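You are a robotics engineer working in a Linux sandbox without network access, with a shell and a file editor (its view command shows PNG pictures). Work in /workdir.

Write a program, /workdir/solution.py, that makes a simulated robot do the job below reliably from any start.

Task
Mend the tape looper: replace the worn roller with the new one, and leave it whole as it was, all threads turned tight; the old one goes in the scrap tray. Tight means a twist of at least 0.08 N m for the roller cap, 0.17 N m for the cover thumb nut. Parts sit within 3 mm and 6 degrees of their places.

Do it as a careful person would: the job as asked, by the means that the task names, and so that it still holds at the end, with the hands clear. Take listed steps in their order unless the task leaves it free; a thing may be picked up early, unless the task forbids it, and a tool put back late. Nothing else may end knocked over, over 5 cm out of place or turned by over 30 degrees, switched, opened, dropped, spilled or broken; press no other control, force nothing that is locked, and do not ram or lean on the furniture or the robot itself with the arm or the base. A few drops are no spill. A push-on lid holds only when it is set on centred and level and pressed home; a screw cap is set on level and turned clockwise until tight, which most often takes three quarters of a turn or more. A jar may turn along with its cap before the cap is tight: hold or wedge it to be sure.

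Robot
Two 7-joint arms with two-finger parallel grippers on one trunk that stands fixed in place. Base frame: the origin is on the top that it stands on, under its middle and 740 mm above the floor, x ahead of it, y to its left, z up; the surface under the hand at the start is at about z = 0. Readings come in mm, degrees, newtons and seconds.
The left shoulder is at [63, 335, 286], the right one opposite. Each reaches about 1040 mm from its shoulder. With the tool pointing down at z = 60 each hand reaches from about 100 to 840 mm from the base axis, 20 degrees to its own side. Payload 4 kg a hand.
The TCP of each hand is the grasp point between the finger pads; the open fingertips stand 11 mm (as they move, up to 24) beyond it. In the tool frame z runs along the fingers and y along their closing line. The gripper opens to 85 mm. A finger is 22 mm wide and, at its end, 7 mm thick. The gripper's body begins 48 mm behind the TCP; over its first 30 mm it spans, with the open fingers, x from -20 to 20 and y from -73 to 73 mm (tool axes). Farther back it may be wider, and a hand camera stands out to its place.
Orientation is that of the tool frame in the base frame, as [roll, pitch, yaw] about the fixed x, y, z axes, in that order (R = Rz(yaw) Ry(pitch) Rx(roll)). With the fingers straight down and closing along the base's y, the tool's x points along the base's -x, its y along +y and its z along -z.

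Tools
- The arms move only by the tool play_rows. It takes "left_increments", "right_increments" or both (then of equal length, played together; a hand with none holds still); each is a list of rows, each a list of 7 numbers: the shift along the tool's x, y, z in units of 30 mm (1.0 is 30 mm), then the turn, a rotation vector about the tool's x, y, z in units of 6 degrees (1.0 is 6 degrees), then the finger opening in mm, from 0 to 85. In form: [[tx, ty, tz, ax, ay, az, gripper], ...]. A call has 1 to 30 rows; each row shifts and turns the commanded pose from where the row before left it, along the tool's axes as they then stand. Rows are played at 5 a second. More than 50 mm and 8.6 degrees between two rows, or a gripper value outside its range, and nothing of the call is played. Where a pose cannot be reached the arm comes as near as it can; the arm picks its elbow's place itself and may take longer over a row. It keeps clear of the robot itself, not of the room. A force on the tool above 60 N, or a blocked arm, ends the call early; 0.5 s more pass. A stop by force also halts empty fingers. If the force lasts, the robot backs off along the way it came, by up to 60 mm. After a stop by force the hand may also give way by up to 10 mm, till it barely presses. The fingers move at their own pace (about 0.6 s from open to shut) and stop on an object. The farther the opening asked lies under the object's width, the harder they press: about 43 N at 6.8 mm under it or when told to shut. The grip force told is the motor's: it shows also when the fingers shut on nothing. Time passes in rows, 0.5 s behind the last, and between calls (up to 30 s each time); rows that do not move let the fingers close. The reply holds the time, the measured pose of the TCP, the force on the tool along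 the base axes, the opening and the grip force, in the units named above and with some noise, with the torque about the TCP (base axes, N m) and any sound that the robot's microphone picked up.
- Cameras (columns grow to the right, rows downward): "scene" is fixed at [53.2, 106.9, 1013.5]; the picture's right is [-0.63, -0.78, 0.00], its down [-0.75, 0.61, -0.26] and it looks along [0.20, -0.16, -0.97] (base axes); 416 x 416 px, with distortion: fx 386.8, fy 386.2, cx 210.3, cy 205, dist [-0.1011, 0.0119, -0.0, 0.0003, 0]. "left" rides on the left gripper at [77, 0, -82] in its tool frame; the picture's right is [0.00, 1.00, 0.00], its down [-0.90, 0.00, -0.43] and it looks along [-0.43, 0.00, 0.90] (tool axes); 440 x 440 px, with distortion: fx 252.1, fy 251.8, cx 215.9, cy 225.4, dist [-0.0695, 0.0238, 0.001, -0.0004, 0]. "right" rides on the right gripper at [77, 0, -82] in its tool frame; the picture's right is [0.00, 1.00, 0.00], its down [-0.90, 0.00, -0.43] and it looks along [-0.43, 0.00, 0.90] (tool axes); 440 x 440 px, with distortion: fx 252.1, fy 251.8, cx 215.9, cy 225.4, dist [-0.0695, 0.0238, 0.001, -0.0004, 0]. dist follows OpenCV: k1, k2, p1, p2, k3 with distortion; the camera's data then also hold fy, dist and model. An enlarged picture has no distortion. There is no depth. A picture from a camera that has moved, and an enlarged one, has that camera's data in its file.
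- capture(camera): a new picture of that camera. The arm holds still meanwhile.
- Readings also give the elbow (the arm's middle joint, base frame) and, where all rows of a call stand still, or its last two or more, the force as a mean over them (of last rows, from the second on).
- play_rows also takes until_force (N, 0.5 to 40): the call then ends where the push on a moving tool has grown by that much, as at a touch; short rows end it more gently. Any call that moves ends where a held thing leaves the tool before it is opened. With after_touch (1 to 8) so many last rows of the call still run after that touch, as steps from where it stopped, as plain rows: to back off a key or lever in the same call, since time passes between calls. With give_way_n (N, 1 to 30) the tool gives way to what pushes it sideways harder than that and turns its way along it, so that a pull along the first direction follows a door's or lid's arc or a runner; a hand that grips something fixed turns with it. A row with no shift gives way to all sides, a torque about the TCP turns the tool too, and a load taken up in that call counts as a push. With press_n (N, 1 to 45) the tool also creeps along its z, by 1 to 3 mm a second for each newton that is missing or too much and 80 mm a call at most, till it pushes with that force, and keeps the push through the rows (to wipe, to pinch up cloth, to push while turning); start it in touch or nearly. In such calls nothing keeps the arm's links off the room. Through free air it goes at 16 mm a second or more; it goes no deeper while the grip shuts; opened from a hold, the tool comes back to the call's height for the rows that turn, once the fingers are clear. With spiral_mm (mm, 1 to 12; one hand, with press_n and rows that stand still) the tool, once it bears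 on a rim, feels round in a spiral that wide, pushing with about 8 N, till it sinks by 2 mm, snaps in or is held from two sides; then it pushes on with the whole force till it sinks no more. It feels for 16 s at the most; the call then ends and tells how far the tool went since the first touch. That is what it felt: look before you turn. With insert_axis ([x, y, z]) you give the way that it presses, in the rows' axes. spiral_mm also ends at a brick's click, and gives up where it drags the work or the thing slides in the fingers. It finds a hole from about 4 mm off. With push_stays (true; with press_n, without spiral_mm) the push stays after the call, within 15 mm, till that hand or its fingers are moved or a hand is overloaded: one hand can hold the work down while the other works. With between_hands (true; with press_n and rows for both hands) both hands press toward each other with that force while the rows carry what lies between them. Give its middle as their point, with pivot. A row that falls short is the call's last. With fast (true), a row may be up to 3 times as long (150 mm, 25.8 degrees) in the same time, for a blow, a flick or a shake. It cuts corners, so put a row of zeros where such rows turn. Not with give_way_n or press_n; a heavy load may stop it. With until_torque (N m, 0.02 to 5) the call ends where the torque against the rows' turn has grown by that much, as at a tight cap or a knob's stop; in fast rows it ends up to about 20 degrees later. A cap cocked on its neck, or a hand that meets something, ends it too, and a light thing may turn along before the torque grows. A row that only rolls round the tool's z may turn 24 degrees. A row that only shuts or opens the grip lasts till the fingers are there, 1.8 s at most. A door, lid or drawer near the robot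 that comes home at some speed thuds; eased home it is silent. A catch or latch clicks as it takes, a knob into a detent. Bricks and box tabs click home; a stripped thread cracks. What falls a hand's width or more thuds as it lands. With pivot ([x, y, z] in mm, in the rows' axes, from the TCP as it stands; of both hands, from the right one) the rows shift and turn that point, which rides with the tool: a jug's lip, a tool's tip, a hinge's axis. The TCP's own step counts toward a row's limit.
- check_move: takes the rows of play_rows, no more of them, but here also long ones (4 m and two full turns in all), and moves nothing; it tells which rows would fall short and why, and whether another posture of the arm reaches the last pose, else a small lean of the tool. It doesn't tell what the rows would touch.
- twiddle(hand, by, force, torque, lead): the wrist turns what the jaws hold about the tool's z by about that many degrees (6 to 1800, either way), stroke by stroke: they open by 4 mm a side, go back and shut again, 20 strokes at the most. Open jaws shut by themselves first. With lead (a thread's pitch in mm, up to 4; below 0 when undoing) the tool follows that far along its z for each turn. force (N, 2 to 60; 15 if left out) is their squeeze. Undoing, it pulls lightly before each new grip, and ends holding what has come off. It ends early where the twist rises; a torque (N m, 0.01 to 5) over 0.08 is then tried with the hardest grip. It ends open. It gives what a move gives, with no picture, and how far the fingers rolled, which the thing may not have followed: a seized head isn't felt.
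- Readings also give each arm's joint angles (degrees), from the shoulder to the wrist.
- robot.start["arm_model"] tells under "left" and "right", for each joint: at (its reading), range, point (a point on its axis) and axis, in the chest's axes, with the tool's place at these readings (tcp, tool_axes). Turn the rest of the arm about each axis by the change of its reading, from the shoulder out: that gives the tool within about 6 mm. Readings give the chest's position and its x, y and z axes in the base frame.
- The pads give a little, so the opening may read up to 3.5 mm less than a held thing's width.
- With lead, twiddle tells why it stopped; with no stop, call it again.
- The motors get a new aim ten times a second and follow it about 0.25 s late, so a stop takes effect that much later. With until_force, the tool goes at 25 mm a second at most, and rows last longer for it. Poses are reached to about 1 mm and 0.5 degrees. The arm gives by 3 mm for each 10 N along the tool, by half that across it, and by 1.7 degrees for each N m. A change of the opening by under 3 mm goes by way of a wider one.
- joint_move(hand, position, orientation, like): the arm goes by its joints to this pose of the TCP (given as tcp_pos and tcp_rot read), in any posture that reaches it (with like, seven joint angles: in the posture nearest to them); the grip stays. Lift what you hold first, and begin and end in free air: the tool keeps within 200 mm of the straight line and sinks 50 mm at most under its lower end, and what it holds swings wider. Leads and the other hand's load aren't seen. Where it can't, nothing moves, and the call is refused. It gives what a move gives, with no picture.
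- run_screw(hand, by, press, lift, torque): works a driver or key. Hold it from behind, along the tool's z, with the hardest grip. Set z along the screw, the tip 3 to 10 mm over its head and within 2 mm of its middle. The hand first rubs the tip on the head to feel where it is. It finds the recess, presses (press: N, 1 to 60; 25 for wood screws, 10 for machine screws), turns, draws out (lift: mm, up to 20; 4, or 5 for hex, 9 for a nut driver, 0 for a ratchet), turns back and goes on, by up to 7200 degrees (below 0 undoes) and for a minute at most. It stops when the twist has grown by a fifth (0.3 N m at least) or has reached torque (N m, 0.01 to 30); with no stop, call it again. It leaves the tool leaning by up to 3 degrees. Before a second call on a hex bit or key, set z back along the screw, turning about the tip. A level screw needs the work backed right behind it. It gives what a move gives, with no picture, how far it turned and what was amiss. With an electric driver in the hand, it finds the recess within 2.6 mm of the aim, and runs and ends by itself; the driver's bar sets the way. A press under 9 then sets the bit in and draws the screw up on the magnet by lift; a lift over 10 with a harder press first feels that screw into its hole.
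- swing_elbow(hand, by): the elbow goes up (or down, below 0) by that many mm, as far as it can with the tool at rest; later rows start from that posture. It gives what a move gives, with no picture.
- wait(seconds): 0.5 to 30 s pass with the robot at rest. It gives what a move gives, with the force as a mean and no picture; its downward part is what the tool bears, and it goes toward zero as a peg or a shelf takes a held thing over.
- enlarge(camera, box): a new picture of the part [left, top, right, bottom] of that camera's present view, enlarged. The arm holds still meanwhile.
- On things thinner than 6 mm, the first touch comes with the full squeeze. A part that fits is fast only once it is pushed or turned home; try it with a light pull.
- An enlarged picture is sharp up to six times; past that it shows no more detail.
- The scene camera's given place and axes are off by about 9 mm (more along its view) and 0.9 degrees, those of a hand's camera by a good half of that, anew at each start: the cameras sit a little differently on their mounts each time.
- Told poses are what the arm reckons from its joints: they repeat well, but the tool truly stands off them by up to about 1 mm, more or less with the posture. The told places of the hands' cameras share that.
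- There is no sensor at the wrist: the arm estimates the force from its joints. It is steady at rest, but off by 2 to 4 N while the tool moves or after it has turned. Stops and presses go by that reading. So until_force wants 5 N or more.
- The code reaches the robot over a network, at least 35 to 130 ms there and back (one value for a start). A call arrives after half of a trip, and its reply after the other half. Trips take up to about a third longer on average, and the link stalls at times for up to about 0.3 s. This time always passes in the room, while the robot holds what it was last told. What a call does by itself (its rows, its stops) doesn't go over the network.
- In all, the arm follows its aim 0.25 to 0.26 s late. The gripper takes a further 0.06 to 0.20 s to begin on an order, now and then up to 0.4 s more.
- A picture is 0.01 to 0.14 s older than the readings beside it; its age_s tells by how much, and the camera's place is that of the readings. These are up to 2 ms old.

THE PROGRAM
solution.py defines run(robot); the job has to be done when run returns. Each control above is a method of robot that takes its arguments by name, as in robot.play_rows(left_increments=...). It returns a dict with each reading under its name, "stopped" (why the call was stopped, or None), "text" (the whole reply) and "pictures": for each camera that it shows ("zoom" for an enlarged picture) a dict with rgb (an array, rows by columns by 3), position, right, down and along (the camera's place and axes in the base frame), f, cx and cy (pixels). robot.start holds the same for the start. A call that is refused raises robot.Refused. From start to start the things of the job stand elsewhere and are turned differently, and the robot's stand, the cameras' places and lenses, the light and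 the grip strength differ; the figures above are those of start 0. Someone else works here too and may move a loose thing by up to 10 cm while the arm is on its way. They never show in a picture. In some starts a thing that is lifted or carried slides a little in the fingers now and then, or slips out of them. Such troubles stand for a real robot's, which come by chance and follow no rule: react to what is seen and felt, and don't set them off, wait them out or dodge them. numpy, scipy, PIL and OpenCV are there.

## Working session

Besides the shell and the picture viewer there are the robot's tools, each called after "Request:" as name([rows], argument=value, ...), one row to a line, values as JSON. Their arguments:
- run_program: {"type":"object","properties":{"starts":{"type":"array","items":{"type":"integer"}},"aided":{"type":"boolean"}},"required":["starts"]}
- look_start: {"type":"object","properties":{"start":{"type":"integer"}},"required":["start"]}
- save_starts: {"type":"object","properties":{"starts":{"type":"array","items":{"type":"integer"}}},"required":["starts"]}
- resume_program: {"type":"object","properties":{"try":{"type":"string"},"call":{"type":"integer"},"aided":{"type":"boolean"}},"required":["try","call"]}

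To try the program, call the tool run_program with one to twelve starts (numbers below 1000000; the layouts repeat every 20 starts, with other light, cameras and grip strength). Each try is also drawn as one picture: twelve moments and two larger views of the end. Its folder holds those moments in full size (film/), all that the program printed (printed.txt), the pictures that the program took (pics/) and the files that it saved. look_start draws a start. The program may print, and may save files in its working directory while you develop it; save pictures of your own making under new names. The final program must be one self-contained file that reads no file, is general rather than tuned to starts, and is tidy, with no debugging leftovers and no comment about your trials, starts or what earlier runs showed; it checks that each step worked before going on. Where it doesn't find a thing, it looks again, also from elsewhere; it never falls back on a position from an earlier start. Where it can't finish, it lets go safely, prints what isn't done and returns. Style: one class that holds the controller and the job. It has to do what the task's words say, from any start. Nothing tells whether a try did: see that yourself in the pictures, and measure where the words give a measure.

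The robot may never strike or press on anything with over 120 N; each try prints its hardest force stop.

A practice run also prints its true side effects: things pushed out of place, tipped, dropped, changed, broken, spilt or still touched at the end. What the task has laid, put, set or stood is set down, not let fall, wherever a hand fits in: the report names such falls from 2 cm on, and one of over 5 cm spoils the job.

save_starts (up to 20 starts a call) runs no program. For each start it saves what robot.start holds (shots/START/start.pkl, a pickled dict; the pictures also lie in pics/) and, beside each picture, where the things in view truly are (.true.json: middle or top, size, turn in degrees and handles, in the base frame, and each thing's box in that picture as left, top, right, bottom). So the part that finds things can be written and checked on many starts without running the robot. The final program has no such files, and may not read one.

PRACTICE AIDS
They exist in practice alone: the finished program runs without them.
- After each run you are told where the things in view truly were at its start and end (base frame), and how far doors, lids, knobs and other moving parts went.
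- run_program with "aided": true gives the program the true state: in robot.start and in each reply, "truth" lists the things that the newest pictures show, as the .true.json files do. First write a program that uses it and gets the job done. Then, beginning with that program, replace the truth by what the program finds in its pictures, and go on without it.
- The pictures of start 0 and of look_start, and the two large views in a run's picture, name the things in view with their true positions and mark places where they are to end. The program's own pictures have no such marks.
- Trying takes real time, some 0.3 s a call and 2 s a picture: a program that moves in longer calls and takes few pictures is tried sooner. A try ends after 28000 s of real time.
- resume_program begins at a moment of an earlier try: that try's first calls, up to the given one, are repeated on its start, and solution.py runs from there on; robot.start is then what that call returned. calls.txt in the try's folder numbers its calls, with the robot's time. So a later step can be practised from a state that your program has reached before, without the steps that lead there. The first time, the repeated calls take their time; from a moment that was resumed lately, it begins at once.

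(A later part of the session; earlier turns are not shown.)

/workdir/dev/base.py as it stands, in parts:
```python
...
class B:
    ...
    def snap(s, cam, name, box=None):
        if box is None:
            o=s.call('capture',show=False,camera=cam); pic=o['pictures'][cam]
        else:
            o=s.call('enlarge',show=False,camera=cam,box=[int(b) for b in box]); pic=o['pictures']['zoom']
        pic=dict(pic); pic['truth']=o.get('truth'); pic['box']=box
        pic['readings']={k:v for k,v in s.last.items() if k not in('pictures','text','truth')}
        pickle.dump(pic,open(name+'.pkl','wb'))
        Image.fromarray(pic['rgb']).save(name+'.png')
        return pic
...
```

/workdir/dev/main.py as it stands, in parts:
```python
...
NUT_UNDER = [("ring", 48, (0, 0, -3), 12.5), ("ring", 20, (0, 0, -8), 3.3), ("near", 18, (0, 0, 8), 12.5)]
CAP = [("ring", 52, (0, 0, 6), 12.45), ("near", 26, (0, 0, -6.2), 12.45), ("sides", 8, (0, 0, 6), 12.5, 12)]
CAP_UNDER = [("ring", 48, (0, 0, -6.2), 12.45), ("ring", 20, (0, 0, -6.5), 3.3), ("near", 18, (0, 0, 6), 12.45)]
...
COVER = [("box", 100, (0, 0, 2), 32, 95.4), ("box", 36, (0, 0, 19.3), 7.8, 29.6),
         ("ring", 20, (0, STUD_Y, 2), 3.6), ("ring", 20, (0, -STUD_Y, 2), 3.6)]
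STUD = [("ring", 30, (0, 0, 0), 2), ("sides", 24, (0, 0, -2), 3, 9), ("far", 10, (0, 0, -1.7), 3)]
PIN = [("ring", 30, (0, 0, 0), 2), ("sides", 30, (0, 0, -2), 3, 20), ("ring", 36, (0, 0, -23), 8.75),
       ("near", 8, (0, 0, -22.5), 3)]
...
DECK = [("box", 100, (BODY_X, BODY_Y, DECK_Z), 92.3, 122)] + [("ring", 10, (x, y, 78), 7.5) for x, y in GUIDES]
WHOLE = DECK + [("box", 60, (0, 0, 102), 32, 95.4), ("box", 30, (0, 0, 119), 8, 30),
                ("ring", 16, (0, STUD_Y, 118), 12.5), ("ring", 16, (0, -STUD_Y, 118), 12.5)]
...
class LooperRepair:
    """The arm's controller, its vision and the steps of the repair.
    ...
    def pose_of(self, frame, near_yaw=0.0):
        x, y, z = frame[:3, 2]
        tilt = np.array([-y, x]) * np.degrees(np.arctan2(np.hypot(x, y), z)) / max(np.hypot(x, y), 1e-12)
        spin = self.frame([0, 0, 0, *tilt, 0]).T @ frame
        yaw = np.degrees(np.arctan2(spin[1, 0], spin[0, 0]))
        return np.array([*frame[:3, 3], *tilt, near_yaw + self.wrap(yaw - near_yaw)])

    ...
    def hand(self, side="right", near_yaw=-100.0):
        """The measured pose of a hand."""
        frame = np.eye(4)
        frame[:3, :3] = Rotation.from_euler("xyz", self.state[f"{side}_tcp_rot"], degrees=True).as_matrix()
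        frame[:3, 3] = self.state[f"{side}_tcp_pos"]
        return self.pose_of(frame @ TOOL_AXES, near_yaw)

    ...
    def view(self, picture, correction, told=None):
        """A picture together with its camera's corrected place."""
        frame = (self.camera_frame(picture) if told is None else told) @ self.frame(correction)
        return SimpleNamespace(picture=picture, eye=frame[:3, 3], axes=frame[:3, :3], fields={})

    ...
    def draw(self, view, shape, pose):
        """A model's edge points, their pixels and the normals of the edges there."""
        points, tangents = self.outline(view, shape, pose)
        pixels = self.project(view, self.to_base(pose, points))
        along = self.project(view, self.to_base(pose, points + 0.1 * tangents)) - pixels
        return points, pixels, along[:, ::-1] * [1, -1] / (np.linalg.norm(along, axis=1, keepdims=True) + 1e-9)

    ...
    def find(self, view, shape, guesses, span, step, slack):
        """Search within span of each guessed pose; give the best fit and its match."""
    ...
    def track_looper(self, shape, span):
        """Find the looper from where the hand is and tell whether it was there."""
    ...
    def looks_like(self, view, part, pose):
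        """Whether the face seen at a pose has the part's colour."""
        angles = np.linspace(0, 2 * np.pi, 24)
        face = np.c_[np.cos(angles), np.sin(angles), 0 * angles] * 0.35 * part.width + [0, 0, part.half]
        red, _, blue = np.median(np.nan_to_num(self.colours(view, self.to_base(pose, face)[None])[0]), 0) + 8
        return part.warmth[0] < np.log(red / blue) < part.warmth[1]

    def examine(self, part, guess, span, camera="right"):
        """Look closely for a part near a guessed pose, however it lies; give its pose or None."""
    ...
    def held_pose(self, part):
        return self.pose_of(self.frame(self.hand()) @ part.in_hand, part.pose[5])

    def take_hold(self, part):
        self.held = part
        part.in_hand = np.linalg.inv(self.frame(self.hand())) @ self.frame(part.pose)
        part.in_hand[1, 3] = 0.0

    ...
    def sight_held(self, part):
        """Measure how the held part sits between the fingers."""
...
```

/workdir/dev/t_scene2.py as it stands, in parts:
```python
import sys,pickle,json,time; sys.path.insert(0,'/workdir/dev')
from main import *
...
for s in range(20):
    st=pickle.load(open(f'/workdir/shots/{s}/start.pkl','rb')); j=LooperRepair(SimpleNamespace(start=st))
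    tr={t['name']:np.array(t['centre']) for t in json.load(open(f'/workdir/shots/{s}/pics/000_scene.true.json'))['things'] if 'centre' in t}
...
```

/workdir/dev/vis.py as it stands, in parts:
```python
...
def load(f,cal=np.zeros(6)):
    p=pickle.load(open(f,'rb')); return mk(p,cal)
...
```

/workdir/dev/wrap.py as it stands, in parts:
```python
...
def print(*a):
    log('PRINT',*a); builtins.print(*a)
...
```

```bash
cd /workdir; cat > dev/t.py <<'E'
import sys,pickle,json,time,glob; sys.path.insert(0,'/workdir/dev')
from main import *
import main
np.set_printoptions(suppress=True, precision=2, linewidth=200)
def job(s=1):
    return LooperRepair(SimpleNamespace(start=pickle.load(open(f'/workdir/shots/{s}/start.pkl','rb'))))
def overlay(j,v,shape,pose,label='',k=2,crop=None):
    im=cv2.resize(v.picture['rgb'],None,fx=k,fy=k,interpolation=cv2.INTER_CUBIC).copy()
    _,px,_=j.draw(v,shape,pose)
    for u in px: cv2.circle(im,tuple(int(x) for x in np.round(((u+.5)*k-.5)*16)),24,(0,255,0),-1,cv2.LINE_AA,4)
    if crop:
        c=(px.max(0)+px.min(0))/2*k; h=min(int(max(np.ptp(px,axis=0))*k*crop/2),len(im)//2); c=np.clip(c,h,len(im)-h).astype(int); im=cv2.resize(im[c[1]-h:c[1]+h,c[0]-h:c[0]+h],im.shape[:2],interpolation=cv2.INTER_CUBIC)
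    cv2.putText(im,label,(5,18*k),0,0.55*k,(255,0,255),k)
    return im
def mont(ims,cols,size,out='/tmp/m.png'):
    ims=[cv2.resize(i,(size,size),interpolation=cv2.INTER_AREA) for i in ims]
    while len(ims)%cols: ims.append(0*ims[0])
    cv2.imwrite(out,np.vstack([np.hstack(ims[i:i+cols]) for i in range(0,len(ims),cols)])[...,::-1])
E
cat > /tmp/a.py <<'E'
import sys; sys.path.insert(0,'/workdir/dev')
from t import *
j=job(1); cal=np.load('/tmp/cal1b.npy'); ims=[]
def ld(f):
    p=pickle.load(open('/workdir/runs/'+f+'.pkl','rb')); j.state=p['readings']; return p,j.view(p,cal)
for f,shape,z in [('006_start1/studz',STUD,113),('007_start1/pin90z',PIN,89.5),('007_start1/pin180z',PIN,89.5),('007_start1/newseatz',STUD,89.5),('006_start1/wornz',STUD,89.5)]:
    p,v=ld(f); g=j.pose(j.hand(),z); t=time.time()
    pose,sc=j.find(v,shape,[g],5,0.25,[3,3,.05,.01,.01,.01]); print(f,j.hand(),pose,'%.2f'%sc,'%.1fs'%(time.time()-t)); ims.append(overlay(j,v,shape,pose,f[-10:]+' %.2f'%sc,crop=2))
for f,part,z in [('006_start1/wornz',j.worn,74.6),('006_start1/newz',j.new,16.6),('006_start1/parkcapz',j.cap,15.5),('005_start1/park0z',j.nuts[0],17),('005_start1/park1z',j.nuts[0],17),('005_start1/in0z',j.cap,89.3),('007_start1/newseatz',j.new,74.6)]:
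    p,v=ld(f); g=j.pose(j.hand(),z); t=time.time()
    pose,sc=j.find(v,part.shape,[g],12,0.67,[5,5,1,.3,.3,.01]); print(f,j.hand(),pose,'%.2f'%sc,j.looks_like(v,part,pose),'%.1fs'%(time.time()-t)); ims.append(overlay(j,v,part.shape,pose,f[-10:]+' %.2f'%sc,crop=1.5))
mont(ims,4,400)
E
python3 /tmp/a.py
```

```text
006_start1/studz [269.4 -55.5 150.8  -0.   -0.3 -90.2] [270.45 -55.7  113.    -0.     0.     0.  ] 0.81 0.1s
007_start1/pin90z [265.6   3.8 134.9  -0.1   0.3 -90.1] [265.13   4.49  89.51   0.     0.     0.  ] 0.61 0.1s
007_start1/pin180z [ 266.     3.7  134.8   -0.    -0.  -179.9] [265.29   4.47  89.5    0.    -0.     0.  ] 0.62 0.1s
007_start1/newseatz [264.1   4.2 139.8   0.2  -0.9 -90.1] [265.26   4.29  89.5   -0.     0.    -0.  ] 0.74 0.1s
006_start1/wornz [264.3   4.1 141.9  -0.1  -0.  -89.9] [265.35   4.37  89.5   -0.     0.    -0.  ] 0.79 0.1s
006_start1/wornz [264.3   4.1 141.9  -0.1  -0.  -89.9] [265.34   4.59  74.53   0.02   0.02  -0.  ] 0.73 True 0.1s
006_start1/newz [ 319.3 -252.4   75.8   -0.    -0.2  -90.2] [ 319.67 -252.7    16.66   -0.01    0.01    0.  ] 0.79 True 0.1s
006_start1/parkcapz [ 349.8 -150.3   72.7   -0.1   -0.1  -89.8] [ 349.28 -149.62   16.36    0.03   -0.07   -0.  ] 0.58 True 0.1s
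005_start1/park0z [ 399.7 -170.7   79.5   -0.2   -0.1  -89.6] [ 399.7  -168.53   16.8     0.27   -0.01   -0.  ] 0.89 True 0.1s
005_start1/park1z [ 450.3 -169.5   78.3    0.    -0.2  -89.7] [ 449.73 -168.65   16.8     0.22   -0.02   -0.  ] 0.88 True 0.1s
005_start1/in0z [270.5  -1.4 180.1  -0.1   0.1 -89.7] [265.37   4.89  90.25   0.39  -0.    -0.  ] 0.78 True 0.1s
007_start1/newseatz [264.1   4.2 139.8   0.2  -0.9 -90.1] [265.14   4.45  74.66  -0.09   0.04   0.  ] 0.80 True 0.1s
```

View /tmp/m.png

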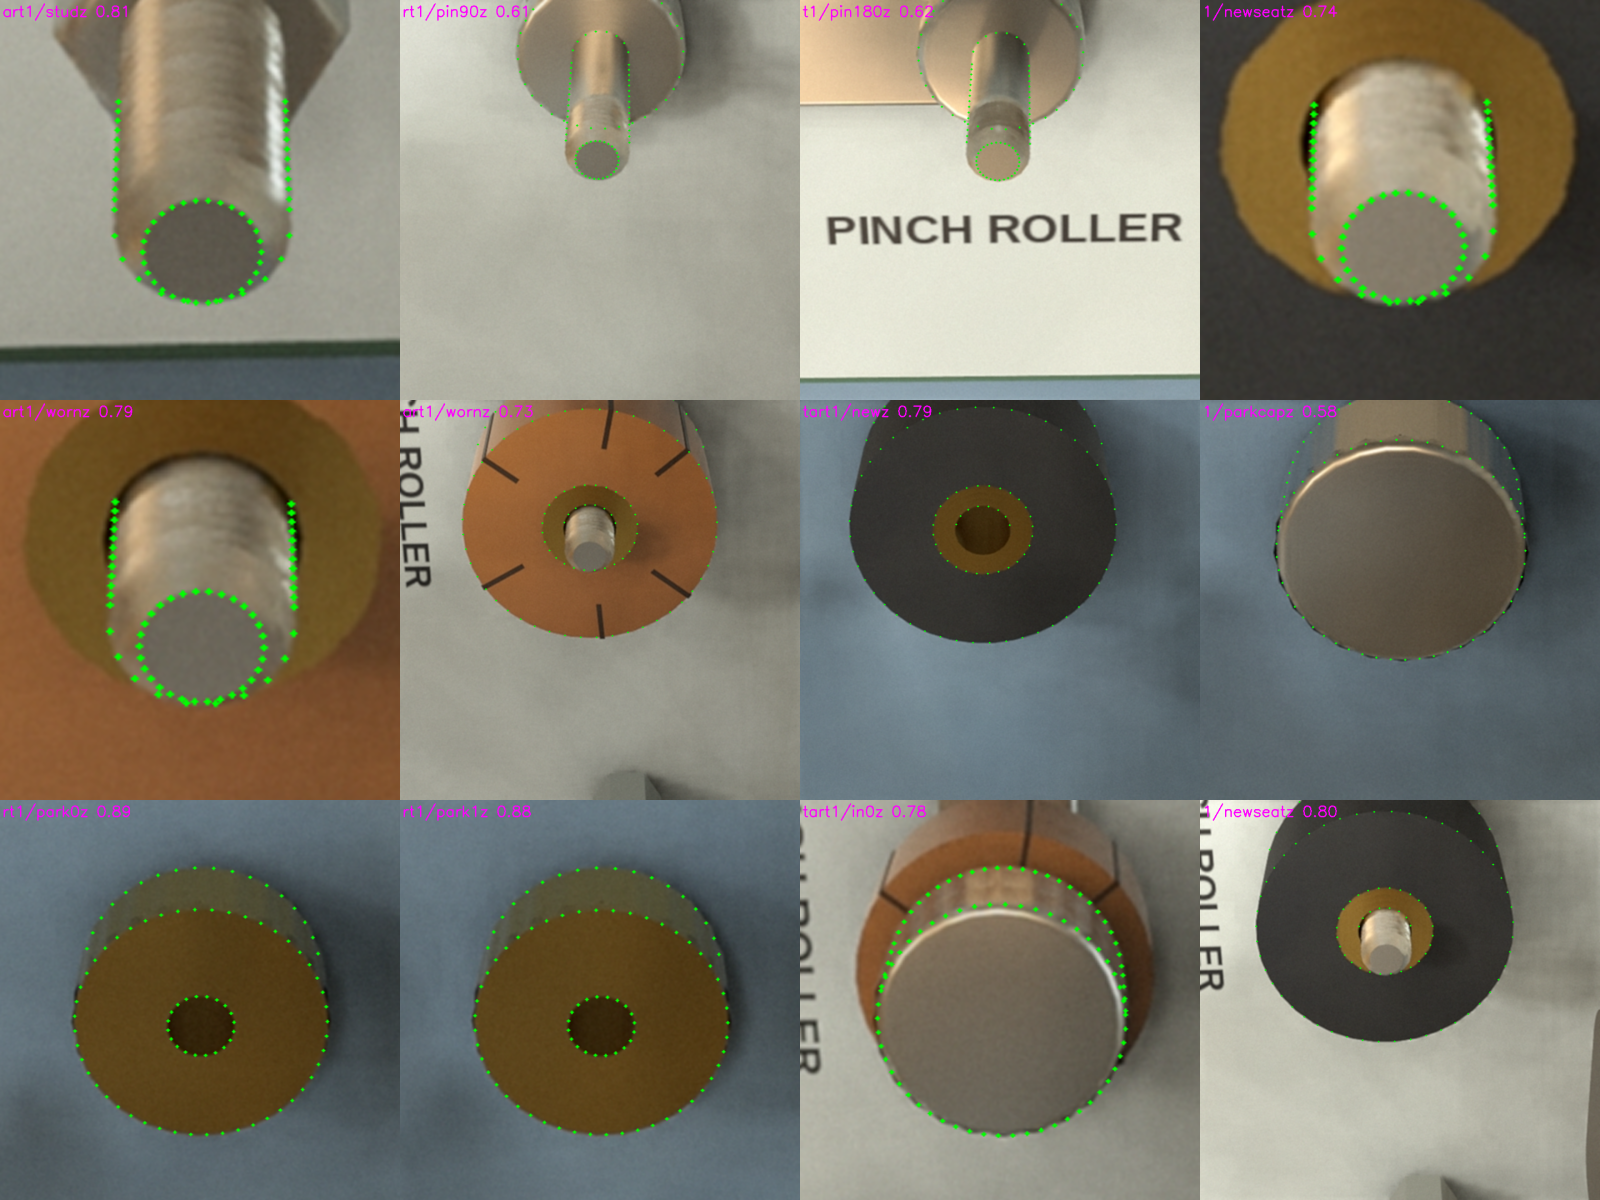

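```bash
cd /workdir; python3 - <<'E'
s=open('dev/main.py').read()
s=s.replace('CAP = [("ring", 52, (0, 0, 6), 12.45), ("near", 26, (0, 0, -6.2), 12.45),','CAP = [("ring", 52, (0, 0, 6), 12.52), ("near", 26, (0, 0, -6.2), 12.5),')
open('dev/main.py','w').write(s)
E
cat > /tmp/a.py <<'E'
import sys; sys.path.insert(0,'/workdir/dev')
from t import *
j=job(1); cal=np.load('/tmp/cal1b.npy'); ims=[]
def ld(f):
    p=pickle.load(open('/workdir/runs/'+f+'.pkl','rb')); j.state=p['readings']; return p,j.view(p,cal)
of=j.find; sc=[]
j.find=lambda *a:(r:=of(*a),sc.append(r[1]))[0]
for f,part in [('005_start1/held0',j.nuts[0]),('005_start1/held1',j.nuts[0]),('006_start1/heldcap',j.cap),('007_start1/capabove',j.cap),('006_start1/heldnewz',j.new),('007_start1/heldworn',j.worn),('005_start1/cov1',j.cover),('005_start1/cov2',j.cover)]:
    p,v=ld(f); j.look=lambda *a,**k:v; h=j.hand(); part.pose=j.pose(h,h[2]-part.hold,0); j.take_hold(part); t=time.time(); sc.clear()
    try: j.sight_held(part)
    except RuntimeError as e: print(e)
    print(f,h,j.pose_of(part.in_hand),np.array(sc),'%.1fs'%(time.time()-t)); ims.append(overlay(j,v,part.shape,j.held_pose(part),f[-10:],crop=1.3))
for f,z in [('005_start1/cov0',100),('005_start1/cov3',11)]:
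    p,v=ld(f); j.look=lambda *a,**k:v; h=j.hand(); sc.clear(); t=time.time()
    pose=j.examine(j.cover,j.pose(h,z),12); print(f,h,pose,sc,'%.1fs'%(time.time()-t)); ims.append(overlay(j,v,COVER,pose,f[-10:],crop=1.2))
for f,sh in [('005_start1/in0',DECK),('005_start1/n0',WHOLE)]:
    p,v=ld(f); j.look=lambda *a,**k:v; h=j.hand(); sc.clear(); t=time.time(); j.looper=j.pose((280,10),0,0)
    j.track_looper(sh,55); print(f,h,j.looper,sc,'%.1fs'%(time.time()-t)); ims.append(overlay(j,v,sh,j.looper,f[-10:]))
mont(ims,4,450)
E
python3 /tmp/a.py
```

```text
005_start1/held0 [270.3  -55.2  171.8    0.26  -0.15  59.8 ] [ -0.58   0.41 -22.13  -0.61  -0.65 -59.8 ] [0.6  0.82] 0.2s
005_start1/held1 [269.   101.9  169.3    0.22  -0.01  60.  ] [ -1.01   0.47 -20.44  -0.4    0.61 -60.  ] [0.79 0.8 ] 0.2s
006_start1/heldcap [264.8    3.8  164.5    0.12  -0.19  59.9 ] [  0.78   0.35 -19.47  -0.49   0.06 -59.9 ] [0.62 0.63] 0.3s
007_start1/capabove [264.2    4.4  121.9    0.15  -0.91  49.9 ] [  0.66   0.53 -19.87  -0.11   0.14 -49.89] [0.63 0.63] 0.3s
006_start1/heldnewz [263.5   3.7 135.9  -0.   -0.3 -90.2] [  0.35   0.08 -18.64  -0.63  -0.2   90.2 ] [0.77 0.77] 0.2s
007_start1/heldworn [264.8   3.7 123.   -0.   -0.  -90. ] [ -0.65  -0.22 -17.99  -1.29  -0.37  90.  ] [0.76 0.75] 0.2s
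005_start1/cov1 [269.3  23.1 129.   -0.1  -0.1 -89.8] [ -0.12  -0.2  -28.6    1.44   0.22  91.25] [0.4 0.4] 0.4s
005_start1/cov2 [269.   22.7 167.2  -0.2  -0.  -89.7] [ -0.89  -0.4  -29.11   1.08   0.07  91.06] [0.56 0.56] 0.4s
005_start1/cov0 [268.7  23.3 200.   -0.2  -0.1 -89.7] [270.45  23.64  99.84  -0.26  -0.03   1.57] [np.float64(0.6340444629489284)] 0.2s
005_start1/cov3 [ 390.4 -299.6  190.1   -0.1    0.1  -89.7] [ 389.82 -298.92   11.13   -0.34   -0.01    1.56] [np.float64(0.9023869965050711)] 0.1s
005_start1/in0 [270.5  -1.4 180.1  -0.1   0.1 -89.7] [269.45  23.37   0.    -0.     0.     1.45] [np.float64(0.4443509592577286)] 0.2s
005_start1/n0 [269.7 -55.  241.   -0.1  -0.  -89.8] [267.93  23.99   0.    -0.     0.     1.14] [np.float64(0.48239395115036904)] 0.4s
```

View /tmp/m.png

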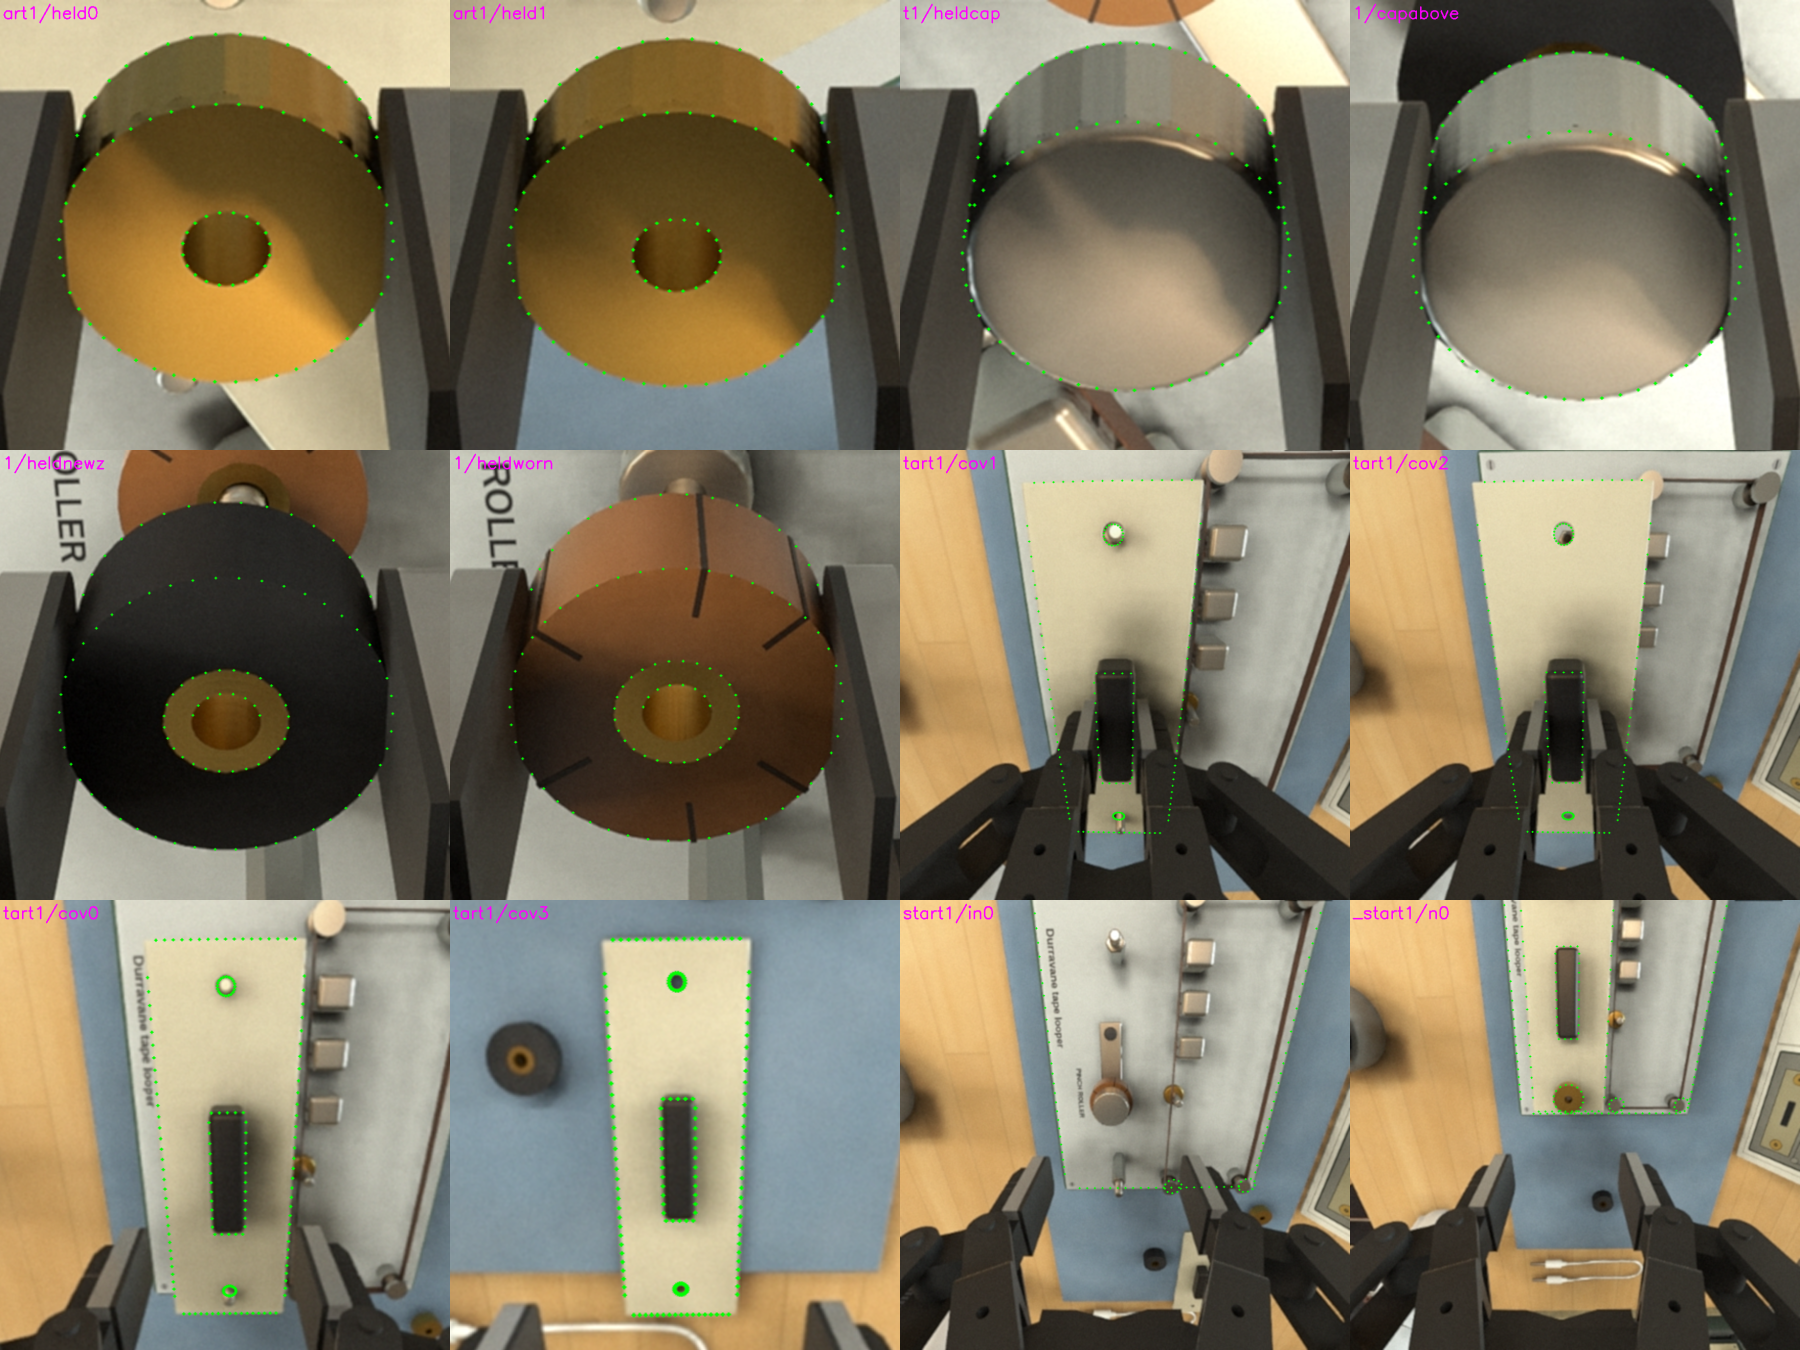

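```bash
cd /workdir; python3 -m pyflakes dev/main.py 2>&1 | head; cat dev/main.py dev/wrap.py > solution.py
```

```text
python3.13: No module named pyflakes
```

Request:
run_program(starts=[0,1,3,8], aided=true)

```text
start 0: the program ran to its end; ended at 148 s after 130 calls; force stops 0; side effects: none; picture: runs/008_start0/film.png
truly, at the start (base frame, mm): new roller middle [243.0, -247.0, 17.0], turned -175.0 degrees; roller cover middle [270.0, 24.0, 109.0], turned -90.0 degrees; cover thumb nut middle [270.0, 102.0, 110.0], turned -90.0 degrees; cover thumb nut middle [270.0, -55.0, 110.0], turned -90.0 degrees; scrap tray top [405.0, 300.0, 13.0], turned -90.0 degrees; tape looper middle [310.0, 30.0, 61.0], turned -90.0 degrees; scrap tray middle [405.0, 300.0, 20.0], turned -90.0 degrees; repair project board middle [340.0, 30.0, 5.0], turned -90.0 degrees; tape looper leaflet middle [616.0, 8.0, 133.0], turned -90.0 degrees
truly, at the end (base frame, mm): new roller middle [243.0, -247.0, 17.0], turned -175.0 degrees; roller cover middle [270.0, 24.0, 109.0], turned -90.0 degrees; cover thumb nut middle [270.0, 102.0, 110.0], turned -90.0 degrees; cover thumb nut middle [270.0, -55.0, 110.0], turned -90.0 degrees; scrap tray top [405.0, 300.0, 13.0], turned -90.0 degrees; tape looper middle [310.0, 30.0, 61.0], turned -90.0 degrees; repair project board middle [340.0, 30.0, 5.0], turned -90.0 degrees; scrap tray middle [405.0, 300.0, 20.0], turned -90.0 degrees; tape looper leaflet middle [616.0, 8.0, 133.0], turned -90.0 degrees
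Setback: row 1 steps farther than a row can; nothing moved.
Setback: row 1 steps farther than a row can; nothing moved.
Setback: row 1 steps farther than a row can; nothing moved.
Setback: row 1 steps farther than a row can; nothing moved.
Setback: row 1 steps farther than a row can; nothing moved.
Setback: row 1 steps farther than a row can; nothing moved.
Setback: row 2 steps farther than a row can; nothing moved.
Setback: row 2 steps farther than a row can; nothing moved.
Setback: row 2 steps farther than a row can; nothing moved.
Setback: row 2 steps farther than a row can; nothing moved.
Setback: row 2 steps farther than a row can; nothing moved.
Setback: row 2 steps farther than a row can; nothing moved.
Not done: find the looper; find the new roller; take off the right thumb nut; take off the left thumb nut; take off the cover; take off the roller cap; put the worn roller in the scrap tray; fit the new roller; screw the roller cap tight; put the cover back; screw the right thumb nut tight; screw the left thumb nut tight; take the hand clear.

start 1: the program ran to its end; ended at 141 s after 130 calls; force stops 0; side effects: none; picture: runs/008_start1/film.png
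truly, at the start (base frame, mm): new roller middle [320.0, -253.0, 17.0], turned 24.0 degrees; roller cover middle [270.0, 23.0, 109.0], turned -90.0 degrees; cover thumb nut middle [270.0, 102.0, 110.0], turned -90.0 degrees; cover thumb nut middle [270.0, -55.0, 110.0], turned -90.0 degrees; scrap tray top [405.0, 300.0, 13.0], turned -90.0 degrees; tape looper leaflet middle [613.0, 30.0, 133.0], turned -90.0 degrees; scrap tray middle [405.0, 300.0, 20.0], turned -90.0 degrees; tape looper middle [310.0, 30.0, 61.0], turned -90.0 degrees; repair project board middle [340.0, 30.0, 5.0], turned -90.0 degrees
truly, at the end (base frame, mm): new roller middle [320.0, -253.0, 17.0], turned 24.0 degrees; roller cover middle [270.0, 23.0, 109.0], turned -90.0 degrees; cover thumb nut middle [270.0, 102.0, 110.0], turned -90.0 degrees; cover thumb nut middle [270.0, -55.0, 110.0], turned -90.0 degrees; scrap tray top [405.0, 300.0, 13.0], turned -90.0 degrees; tape looper middle [310.0, 30.0, 61.0], turned -90.0 degrees; repair project board middle [340.0, 30.0, 5.0], turned -90.0 degrees; scrap tray middle [405.0, 300.0, 20.0], turned -90.0 degrees; tape looper leaflet middle [613.0, 30.0, 133.0], turned -90.0 degrees
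Setback: row 1 steps farther than a row can; nothing moved.
Setback: row 1 steps farther than a row can; nothing moved.
Setback: row 1 steps farther than a row can; nothing moved.
Setback: row 1 steps farther than a row can; nothing moved.
Setback: row 1 steps farther than a row can; nothing moved.
Setback: row 1 steps farther than a row can; nothing moved.
Setback: row 2 steps farther than a row can; nothing moved.
Setback: row 2 steps farther than a row can; nothing moved.
Setback: row 2 steps farther than a row can; nothing moved.
Setback: row 2 steps farther than a row can; nothing moved.
Setback: row 2 steps farther than a row can; nothing moved.
Setback: row 2 steps farther than a row can; nothing moved.
Not done: find the looper; find the new roller; take off the right thumb nut; take off the left thumb nut; take off the cover; take off the roller cap; put the worn roller in the scrap tray; fit the new roller; screw the roller cap tight; put the cover back; screw the right thumb nut tight; screw the left thumb nut tight; take the hand clear.

start 3: the program ran to its end; ended at 153 s after 130 calls; force stops 0; side effects: none; picture: runs/008_start3/film.png
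truly, at the start (base frame, mm): new roller middle [139.0, -146.0, 17.0], turned 134.0 degrees; roller cover middle [220.0, 73.0, 109.0], turned -90.0 degrees; cover thumb nut middle [220.0, 152.0, 110.0], turned -90.0 degrees; cover thumb nut middle [220.0, -5.0, 110.0], turned -90.0 degrees; scrap tray top [355.0, 350.0, 13.0], turned -90.0 degrees; tape looper leaflet middle [563.0, 80.0, 133.0], turned -90.0 degrees; tape looper middle [260.0, 80.0, 61.0], turned -90.0 degrees; repair project board middle [290.0, 80.0, 5.0], turned -90.0 degrees; scrap tray middle [355.0, 350.0, 20.0], turned -90.0 degrees
truly, at the end (base frame, mm): new roller middle [139.0, -146.0, 17.0], turned 134.0 degrees; roller cover middle [220.0, 73.0, 109.0], turned -90.0 degrees; cover thumb nut middle [220.0, 152.0, 110.0], turned -90.0 degrees; cover thumb nut middle [220.0, -5.0, 110.0], turned -90.0 degrees; scrap tray top [355.0, 350.0, 13.0], turned -90.0 degrees; tape looper middle [260.0, 80.0, 61.0], turned -90.0 degrees; repair project board middle [290.0, 80.0, 5.0], turned -90.0 degrees; scrap tray middle [355.0, 350.0, 20.0], turned -90.0 degrees; tape looper leaflet middle [563.0, 80.0, 133.0], turned -90.0 degrees
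Setback: row 1 steps farther than a row can; nothing moved.
Setback: row 1 steps farther than a row can; nothing moved.
Setback: row 1 steps farther than a row can; nothing moved.
Setback: row 1 steps farther than a row can; nothing moved.
Setback: row 1 steps farther than a row can; nothing moved.
Setback: row 1 steps farther than a row can; nothing moved.
Setback: row 2 steps farther than a row can; nothing moved.
Setback: row 2 steps farther than a row can; nothing moved.
Setback: row 2 steps farther than a row can; nothing moved.
Setback: row 2 steps farther than a row can; nothing moved.
Setback: row 2 steps farther than a row can; nothing moved.
Setback: row 2 steps farther than a row can; nothing moved.
Not done: find the looper; find the new roller; take off the right thumb nut; take off the left thumb nut; take off the cover; take off the roller cap; put the worn roller in the scrap tray; fit the new roller; screw the roller cap tight; put the cover back; screw the right thumb nut tight; screw the left thumb nut tight; take the hand clear.

start 8: the program ran to its end; ended at 156 s after 130 calls; force stops 0; side effects: none; picture: runs/008_start8/film.png
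truly, at the start (base frame, mm): new roller middle [170.0, -157.0, 15.0], turned -29.0 degrees; roller cover middle [270.0, -77.0, 109.0], turned -90.0 degrees; cover thumb nut middle [270.0, 2.0, 110.0], turned -90.0 degrees; cover thumb nut middle [270.0, -155.0, 110.0], turned -90.0 degrees; scrap tray top [405.0, 200.0, 13.0], turned -90.0 degrees; tape looper leaflet middle [613.0, -70.0, 133.0], turned -90.0 degrees; scrap tray middle [405.0, 200.0, 20.0], turned -90.0 degrees; tape looper middle [310.0, -70.0, 61.0], turned -90.0 degrees; repair project board middle [340.0, -70.0, 5.0], turned -90.0 degrees
truly, at the end (base frame, mm): new roller middle [170.0, -157.0, 15.0], turned -29.0 degrees; roller cover middle [270.0, -77.0, 109.0], turned -90.0 degrees; cover thumb nut middle [270.0, 2.0, 110.0], turned -90.0 degrees; cover thumb nut middle [270.0, -155.0, 110.0], turned -90.0 degrees; scrap tray top [405.0, 200.0, 13.0], turned -90.0 degrees; tape looper middle [310.0, -70.0, 61.0], turned -90.0 degrees; repair project board middle [340.0, -70.0, 5.0], turned -90.0 degrees; scrap tray middle [405.0, 200.0, 20.0], turned -90.0 degrees; tape looper leaflet middle [613.0, -70.0, 133.0], turned -90.0 degrees
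Setback: row 1 steps farther than a row can; nothing moved.
Setback: row 1 steps farther than a row can; nothing moved.
Setback: row 1 steps farther than a row can; nothing moved.
Setback: row 1 steps farther than a row can; nothing moved.
Setback: row 1 steps farther than a row can; nothing moved.
Setback: row 1 steps farther than a row can; nothing moved.
Setback: row 2 steps farther than a row can; nothing moved.
Setback: row 2 steps farther than a row can; nothing moved.
Setback: row 2 steps farther than a row can; nothing moved.
Setback: row 2 steps farther than a row can; nothing moved.
Setback: row 2 steps farther than a row can; nothing moved.
Setback: row 2 steps farther than a row can; nothing moved.
Not done: find the looper; find the new roller; take off the right thumb nut; take off the left thumb nut; take off the cover; take off the roller cap; put the worn roller in the scrap tray; fit the new roller; screw the roller cap tight; put the cover back; screw the right thumb nut tight; screw the left thumb nut tight; take the hand clear.
```

```bash
cd /workdir; head -32 runs/008_start1/log.txt | cut -c1-260
```

```text
0 STEP clear_view t 0.0 looper None
1 CALL clear_view  t 4.3 w6 [ 441.9 -127.1  327.9   -0.     0.     0. ] F [0.1, 0.2, -0.3] Tz -0.18 g 85.1 0.0 J [2, 21, -37, 81, 12, 82, 140]  left hand out of reach, approached as far as the arm can: row 19 (row 19: joint 6, 7 at its end (1 is at the shoulde
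2 CALL clear_view/move  t 5.3 w7 [ 441.6 -127.   400.4   -0.    -0.1   -0.1] F [-0.7, -0.2, -1.4] Tz -0.01 g 85.1 0.0 J [4, 20, -38, 69, 12, 95, 141] 
3 CALL clear_view position=[300.0, -520.0, 400.0] orientation=[180.0, 0.0, 29.999999999999993] like=[0, 20, -25, 100, 10, 60, 30] t 9.7 w13 [ 299.9 -520.1  399.9   -0.    -0.  -150. ] F [-5.5, -0.4, 0.4] Tz -0.5 g 85.1 0.1 J [-32, -1, 6, 91, 0, 91, 68] 
3 STEP survey t 9.7 looper None
4 FIND 1 find_looper WHOLE 90 guess [369.   36.5   0. ] -> [275.81  23.4   13.87  -0.    -0.    -0.36] score 0.72 cpu 1.4 [(' cover', [270.0, 23.0, 109.0], 0)]
5 CALL survey/calibrate/travel/move  t 15.2 w23 [ 276.    24.   234.8    0.1   -0.2 -180.7] F [-6.0, -0.5, 2.4] Tz -0.42 g 85.1 0.2 J [31, 23, -38, 97, 16, 65, -75] 
6 FIND 2 track_looper WHOLE 7 guess [275.8  23.4   0. ] -> [281.28  25.75   1.42   0.     0.     0.56] score 0.73 cpu 0.4 [(' cover', [270.0, 23.0, 109.0], 0)]
7 FIND 3 calibrate NUT 3 guess [282.  -52.5 104. ] -> [280.91 -53.1  109.92   0.15  -0.16   0.56] score 0.83 cpu 0.1 [('mb nut', [270.0, -55.0, 110.0], 0)]
8 FIND 4 calibrate NUT 3 guess [280.5 104.  104. ] -> [279.64 104.28 110.19  -0.08  -0.13   0.56] score 0.87 cpu 0.1 [('mb nut', [270.0, 102.0, 110.0], 0)]
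9 CALL survey/calibrate/travel/move  t 19.4 w32 [281.9  25.7 234.5   0.2  -0.1  -1.2] F [-1.3, -1.7, 0.7] Tz -0.04 g 85.1 0.0 J [13, 57, -98, 96, 57, 94, 66] 
10 FIND 5 track_looper WHOLE 7 guess [281.3  25.8   0. ] -> [258.66  20.76   0.93  -0.    -0.     0.48] score 0.65 cpu 0.3 [(' cover', [270.0, 23.0, 109.0], 0)]
11 FIND 6 calibrate NUT 3 guess [259.3 -57.5 104. ] -> [260.05 -57.28 109.99   0.1    0.13   0.48] score 0.81 cpu 0.1 [('mb nut', [270.0, -55.0, 110.0], 0)]
12 FIND 7 calibrate NUT 3 guess [258.   99.1 104. ] -> [258.7  100.21 109.5   -0.2    0.17   0.48] score 0.89 cpu 0.1 [('mb nut', [270.0, 102.0, 110.0], 0)]
13 CALL survey/calibrate/travel/move  t 21.5 w39 [268.7 102.3 167.9  -0.2   0.2   4.6] F [-0.4, -1.0, 0.3] Tz -0.02 g 85.1 0.1 J [25, 65, -90, 90, 64, 90, 69] 
14 FIND 8 calibrate NUT 3 guess [269.1 101.7 104. ] -> [270.06 102.23 110.09  -0.06   0.17   0.52] score 0.86 cpu 0.1 [('mb nut', [270.0, 102.0, 110.0], 0)]
15 CALL survey/calibrate/travel/move  t 24.6 w46 [ 269.2  102.   168.1   -0.     0.1 -175.3] F [-3.4, -1.0, 2.9] Tz -0.38 g 85.1 0.1 J [91, 35, 43, 93, -26, 62, -36] 
16 FIND 9 calibrate NUT 3 guess [269.1 101.7 104. ] -> [269.81 102.12 110.04  -0.    -0.13   0.52] score 0.84 cpu 0.1 [('mb nut', [270.0, 102.0, 110.0], 0)]
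PRINT Setback: row 1 steps farther than a row can; nothing moved.
17 CALL back_off/fingers  t 25.5 w48 [ 269.2  101.9  168.3    0.1    0.1 -175.3] F [-4.0, -0.6, 2.7] Tz -0.41 g 85.1 0.1 J [91, 35, 43, 93, -26, 62, -36] 
18 CALL back_off/move  t 26.3 w50 [ 269.2  101.9  168.2    0.1    0.1 -175.3] F [-4.0, -0.3, 3.4] Tz -0.42 g 85.1 0.0 J [91, 35, 43, 93, -26, 62, -36] 
19 CALL survey/travel/move  t 30.8 w56 [ 299.6 -520.3  399.9    0.1   -0.3 -150.1] F [-4.8, -1.0, 3.6] Tz -0.53 g 85.1 0.1 J [80, -44, 56, 92, 38, 110, 12] 
20 FIND 10 find_looper WHOLE 90 guess [368.9  36.5   0. ] -> [275.8   23.43  14.16  -0.    -0.    -0.41] score 0.72 cpu 1.3 [(' cover', [270.0, 23.0, 109.0], 0)]
21 CALL survey/calibrate/travel/move  t 36.0 w63 [ 275.5   23.9  234.    -0.1   -0.1 -180.7] F [-3.5, 0.0, 3.0] Tz -0.52 g 85.1 0.2 J [87, 21, 38, 99, -14, 65, -45] 
22 FIND 11 track_looper WHOLE 7 guess [275.8  23.4   0. ] -> [270.59  23.37   0.82  -0.     0.     0.55] score 0.72 cpu 0.3 [(' cover', [270.0, 23.0, 109.0], 0)]
23 FIND 12 calibrate NUT 3 guess [271.3 -54.9 104. ] -> [270.57 -55.36 109.98   0.09  -0.03   0.55] score 0.83 cpu 0.1 [('mb nut', [270.0, -55.0, 110.0], 0)]
24 FIND 13 calibrate NUT 3 guess [269.8 101.7 104. ] -> [269.22 101.94 109.93  -0.08   0.02   0.55] score 0.86 cpu 0.1 [('mb nut', [270.0, 102.0, 110.0], 0)]
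25 CALL survey/calibrate/travel/move  t 39.7 w72 [270.5  22.6 233.8  -0.   -0.1  -0.2] F [0.4, -0.3, 0.2] Tz -0.03 g 85.1 0.0 J [13, 54, -96, 97, 54, 91, 68] 
26 FIND 14 track_looper WHOLE 7 guess [270.6  23.4   0. ] -> [269.29  22.73   0.75  -0.    -0.     0.48] score 0.64 cpu 0.3 [(' cover', [270.0, 23.0, 109.0], 0)]
27 FIND 15 calibrate NUT 3 guess [269.9 -55.6 104. ] -> [270.92 -55.34 110.05   0.11  -0.01   0.48] score 0.81 cpu 0.1 [('mb nut', [270.0, -55.0, 110.0], 0)]
28 FIND 16 calibrate NUT 3 guess [268.6 101.  104. ] -> [269.65 102.12 109.47  -0.17   0.04   0.48] score 0.88 cpu 0.1 [('mb nut', [270.0, 102.0, 110.0], 0)]
29 CALL survey/calibrate/travel/move  t 41.7 w76 [269.  100.8 167.1  -0.1  -0.3   4.6] F [0.7, 0.0, 0.4] Tz 0.02 g 85.1 0.0 J [25, 62, -87, 91, 62, 87, 70] 
```

```bash
cd /workdir; python3 - <<'E'
import pickle
for s in range(20):
    st=pickle.load(open(f'/workdir/shots/{s}/start.pkl','rb')); print(s,st['left_tcp_pos'],round(st['left_joint angles'][6]),st['right_tcp_pos'],round(st['right_joint angles'][6]), st['chest position'])
print([j['range'] for j in st['arm_model']['left']['joints']] if 'joints' in st['arm_model']['left'] else st['arm_model']['left'])
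E
grep -n "row 2 steps" -B3 runs/008_start1/log.txt | head -8 | cut -c1-200; tail -3 runs/008_start1/calls.txt | cut -c1-300
```

```text
0 [323.0, 192.8, 386.4] 153 [351.8, -132.9, 379.9] 142 [-0.1, -0.1, 285.8]
1 [465.0, 281.0, 350.7] 149 [441.9, -127.2, 327.8] 140 [0.1, 0.1, 285.6]
2 [445.8, 113.2, 299.1] 135 [456.0, -295.9, 301.3] 143 [0.1, -0.1, 285.8]
3 [431.9, 414.4, 342.4] -161 [375.6, -27.6, 306.6] 135 [0.0, 0.0, 285.8]
4 [358.0, 116.0, 394.1] 140 [346.4, -147.3, 389.2] 146 [-0.1, 0.2, 285.9]
5 [438.7, 138.2, 314.1] 143 [419.8, -187.8, 379.4] 144 [0.1, -0.0, 285.8]
6 [444.0, 314.4, 379.6] 143 [374.2, -45.5, 313.5] 135 [-0.2, 0.0, 285.7]
7 [366.4, 85.9, 384.4] 139 [410.5, -207.1, 309.0] 142 [-0.1, 0.1, 285.7]
8 [357.3, 117.3, 390.8] 141 [472.8, -269.2, 330.0] 146 [-0.0, -0.0, 285.8]
9 [366.3, 85.3, 338.5] 137 [474.0, -265.9, 341.4] 139 [0.0, 0.1, 285.7]
10 [406.9, 215.2, 363.5] 158 [368.3, -74.9, 405.8] 140 [-0.1, -0.0, 285.8]
11 [393.6, 237.9, 328.7] 147 [364.1, -94.2, 356.8] 139 [-0.2, 0.2, 285.8]
12 [364.0, 97.0, 372.1] 138 [487.2, -240.9, 314.3] 145 [0.1, 0.1, 285.9]
13 [442.2, 125.5, 299.2] 141 [323.1, -192.8, 395.4] 152 [0.2, 0.1, 285.7]
14 [443.9, 120.1, 318.7] 140 [417.9, -192.3, 320.4] 141 [0.1, -0.0, 285.7]
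15 [369.2, 72.1, 405.6] 142 [470.4, -393.1, 373.3] -152 [0.2, 0.0, 285.8]
16 [441.7, 127.9, 332.0] 141 [328.3, -183.7, 398.0] 152 [-0.0, -0.1, 285.7]
17 [442.9, 123.1, 306.7] 141 [412.4, -203.9, 389.2] 150 [0.1, -0.0, 285.8]
18 [444.0, 119.6, 305.5] 140 [425.7, -173.6, 341.5] 145 [-0.2, 0.0, 285.7]
19 [365.1, 90.5, 401.7] 142 [416.4, -196.0, 381.8] 143 [0.1, 0.1, 285.8]
{'at': [37.1, 10.1, -0.96, 77.88, 0.08, 92.01, 141.89], 'range': [[-175.0, 175.0], [-126.0, 126.0], [-175.0, 175.0], [2.0, 145.0], [-175.0, 175.0], [-117.0, 117.0], [-175.0, 175.0]], 'point': [[60.0, 330.0, -128.3], [63.2, 334.3, 0.0], [96.5, 317.1, 207.2], [122.0, 289.9, 414.3], [282.1, 156.5, 421.7], [365.4, 91.1, 425.4], [365.2, 90.8, 258.0]], 'axis': [[0.0, 0.0, -1.0], [0.6032, 0.7976, 0.0], [0.1398, -0.1058, 0.9845], [0.6162, 0.7876, -0.0029], [0.7872, -0.6157, 0.0353], [0.6162, 0.7876, -0.0016], [-0.0009, -0.0013, -1.0]], 'slides': [False, False, False, False, False, False, False], 'tcp': [365.0, 90.6, 115.9], 'tool_axes': [[-1.0, -0.0012, 0.0009], [-0.0012, 1.0, -0.0013], [-0.0009, -0.0013, -1.0]]}
106-96 STEP withdraw t 124.4 looper [269.75  23.28   0.    -0.     0.     0.53]
107-97 CALL withdraw/back_off/fingers  t 125.3 w221 [ 268.5  101.1  167.6   -0.2   -0.3 -175.3] F [-5.7, -0.5, 3.1] Tz -0.31 g 85.1 0.0 J [93, 36, 46, 93, -28, 63, -35] 
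108-98 CALL withdraw/back_off/move  t 126.1 w222 [ 268.5  101.1  167.6   -0.2   -0.3 -175.3] F [-5.5, -0.6, 2.7] Tz -0.29 g 85.1 0.1 J [93, 36, 46, 93, -28, 63, -35] 
109:PRINT Setback: row 2 steps farther than a row can; nothing moved.
--
111-100 CALL back_off/move  t 127.6 w225 [ 268.5  101.1  167.6   -0.2   -0.3 -175.3] F [-5.8, -0.6, 3.2] Tz -0.32 g 85.1 0.0 J [93, 36, 46, 93, -28, 63, -35] 
112-101 CALL withdraw/back_off/fingers  t 128.4 w226 [ 268.5  101.1  167.6   -0.2   -0.3 -175.3] F [-6.0, -0.3, 3.2] Tz -0.33 g 85.1 0.0 J [93, 36, 46, 93, -28, 63, -35] 
113-102 CALL withdraw/back_off/move  t 129.1 w227 [ 268.5  101.1  168.6   -0.2   -0.3 -175.3] F [-4.9, 0.2, 3.2] Tz -0.32 g 85.1 0.1 J [93, 36, 46, 93, -28, 63, -35] 
116 139.8 s play_rows
117 140.5 s play_rows
118 141.3 s play_rows
```

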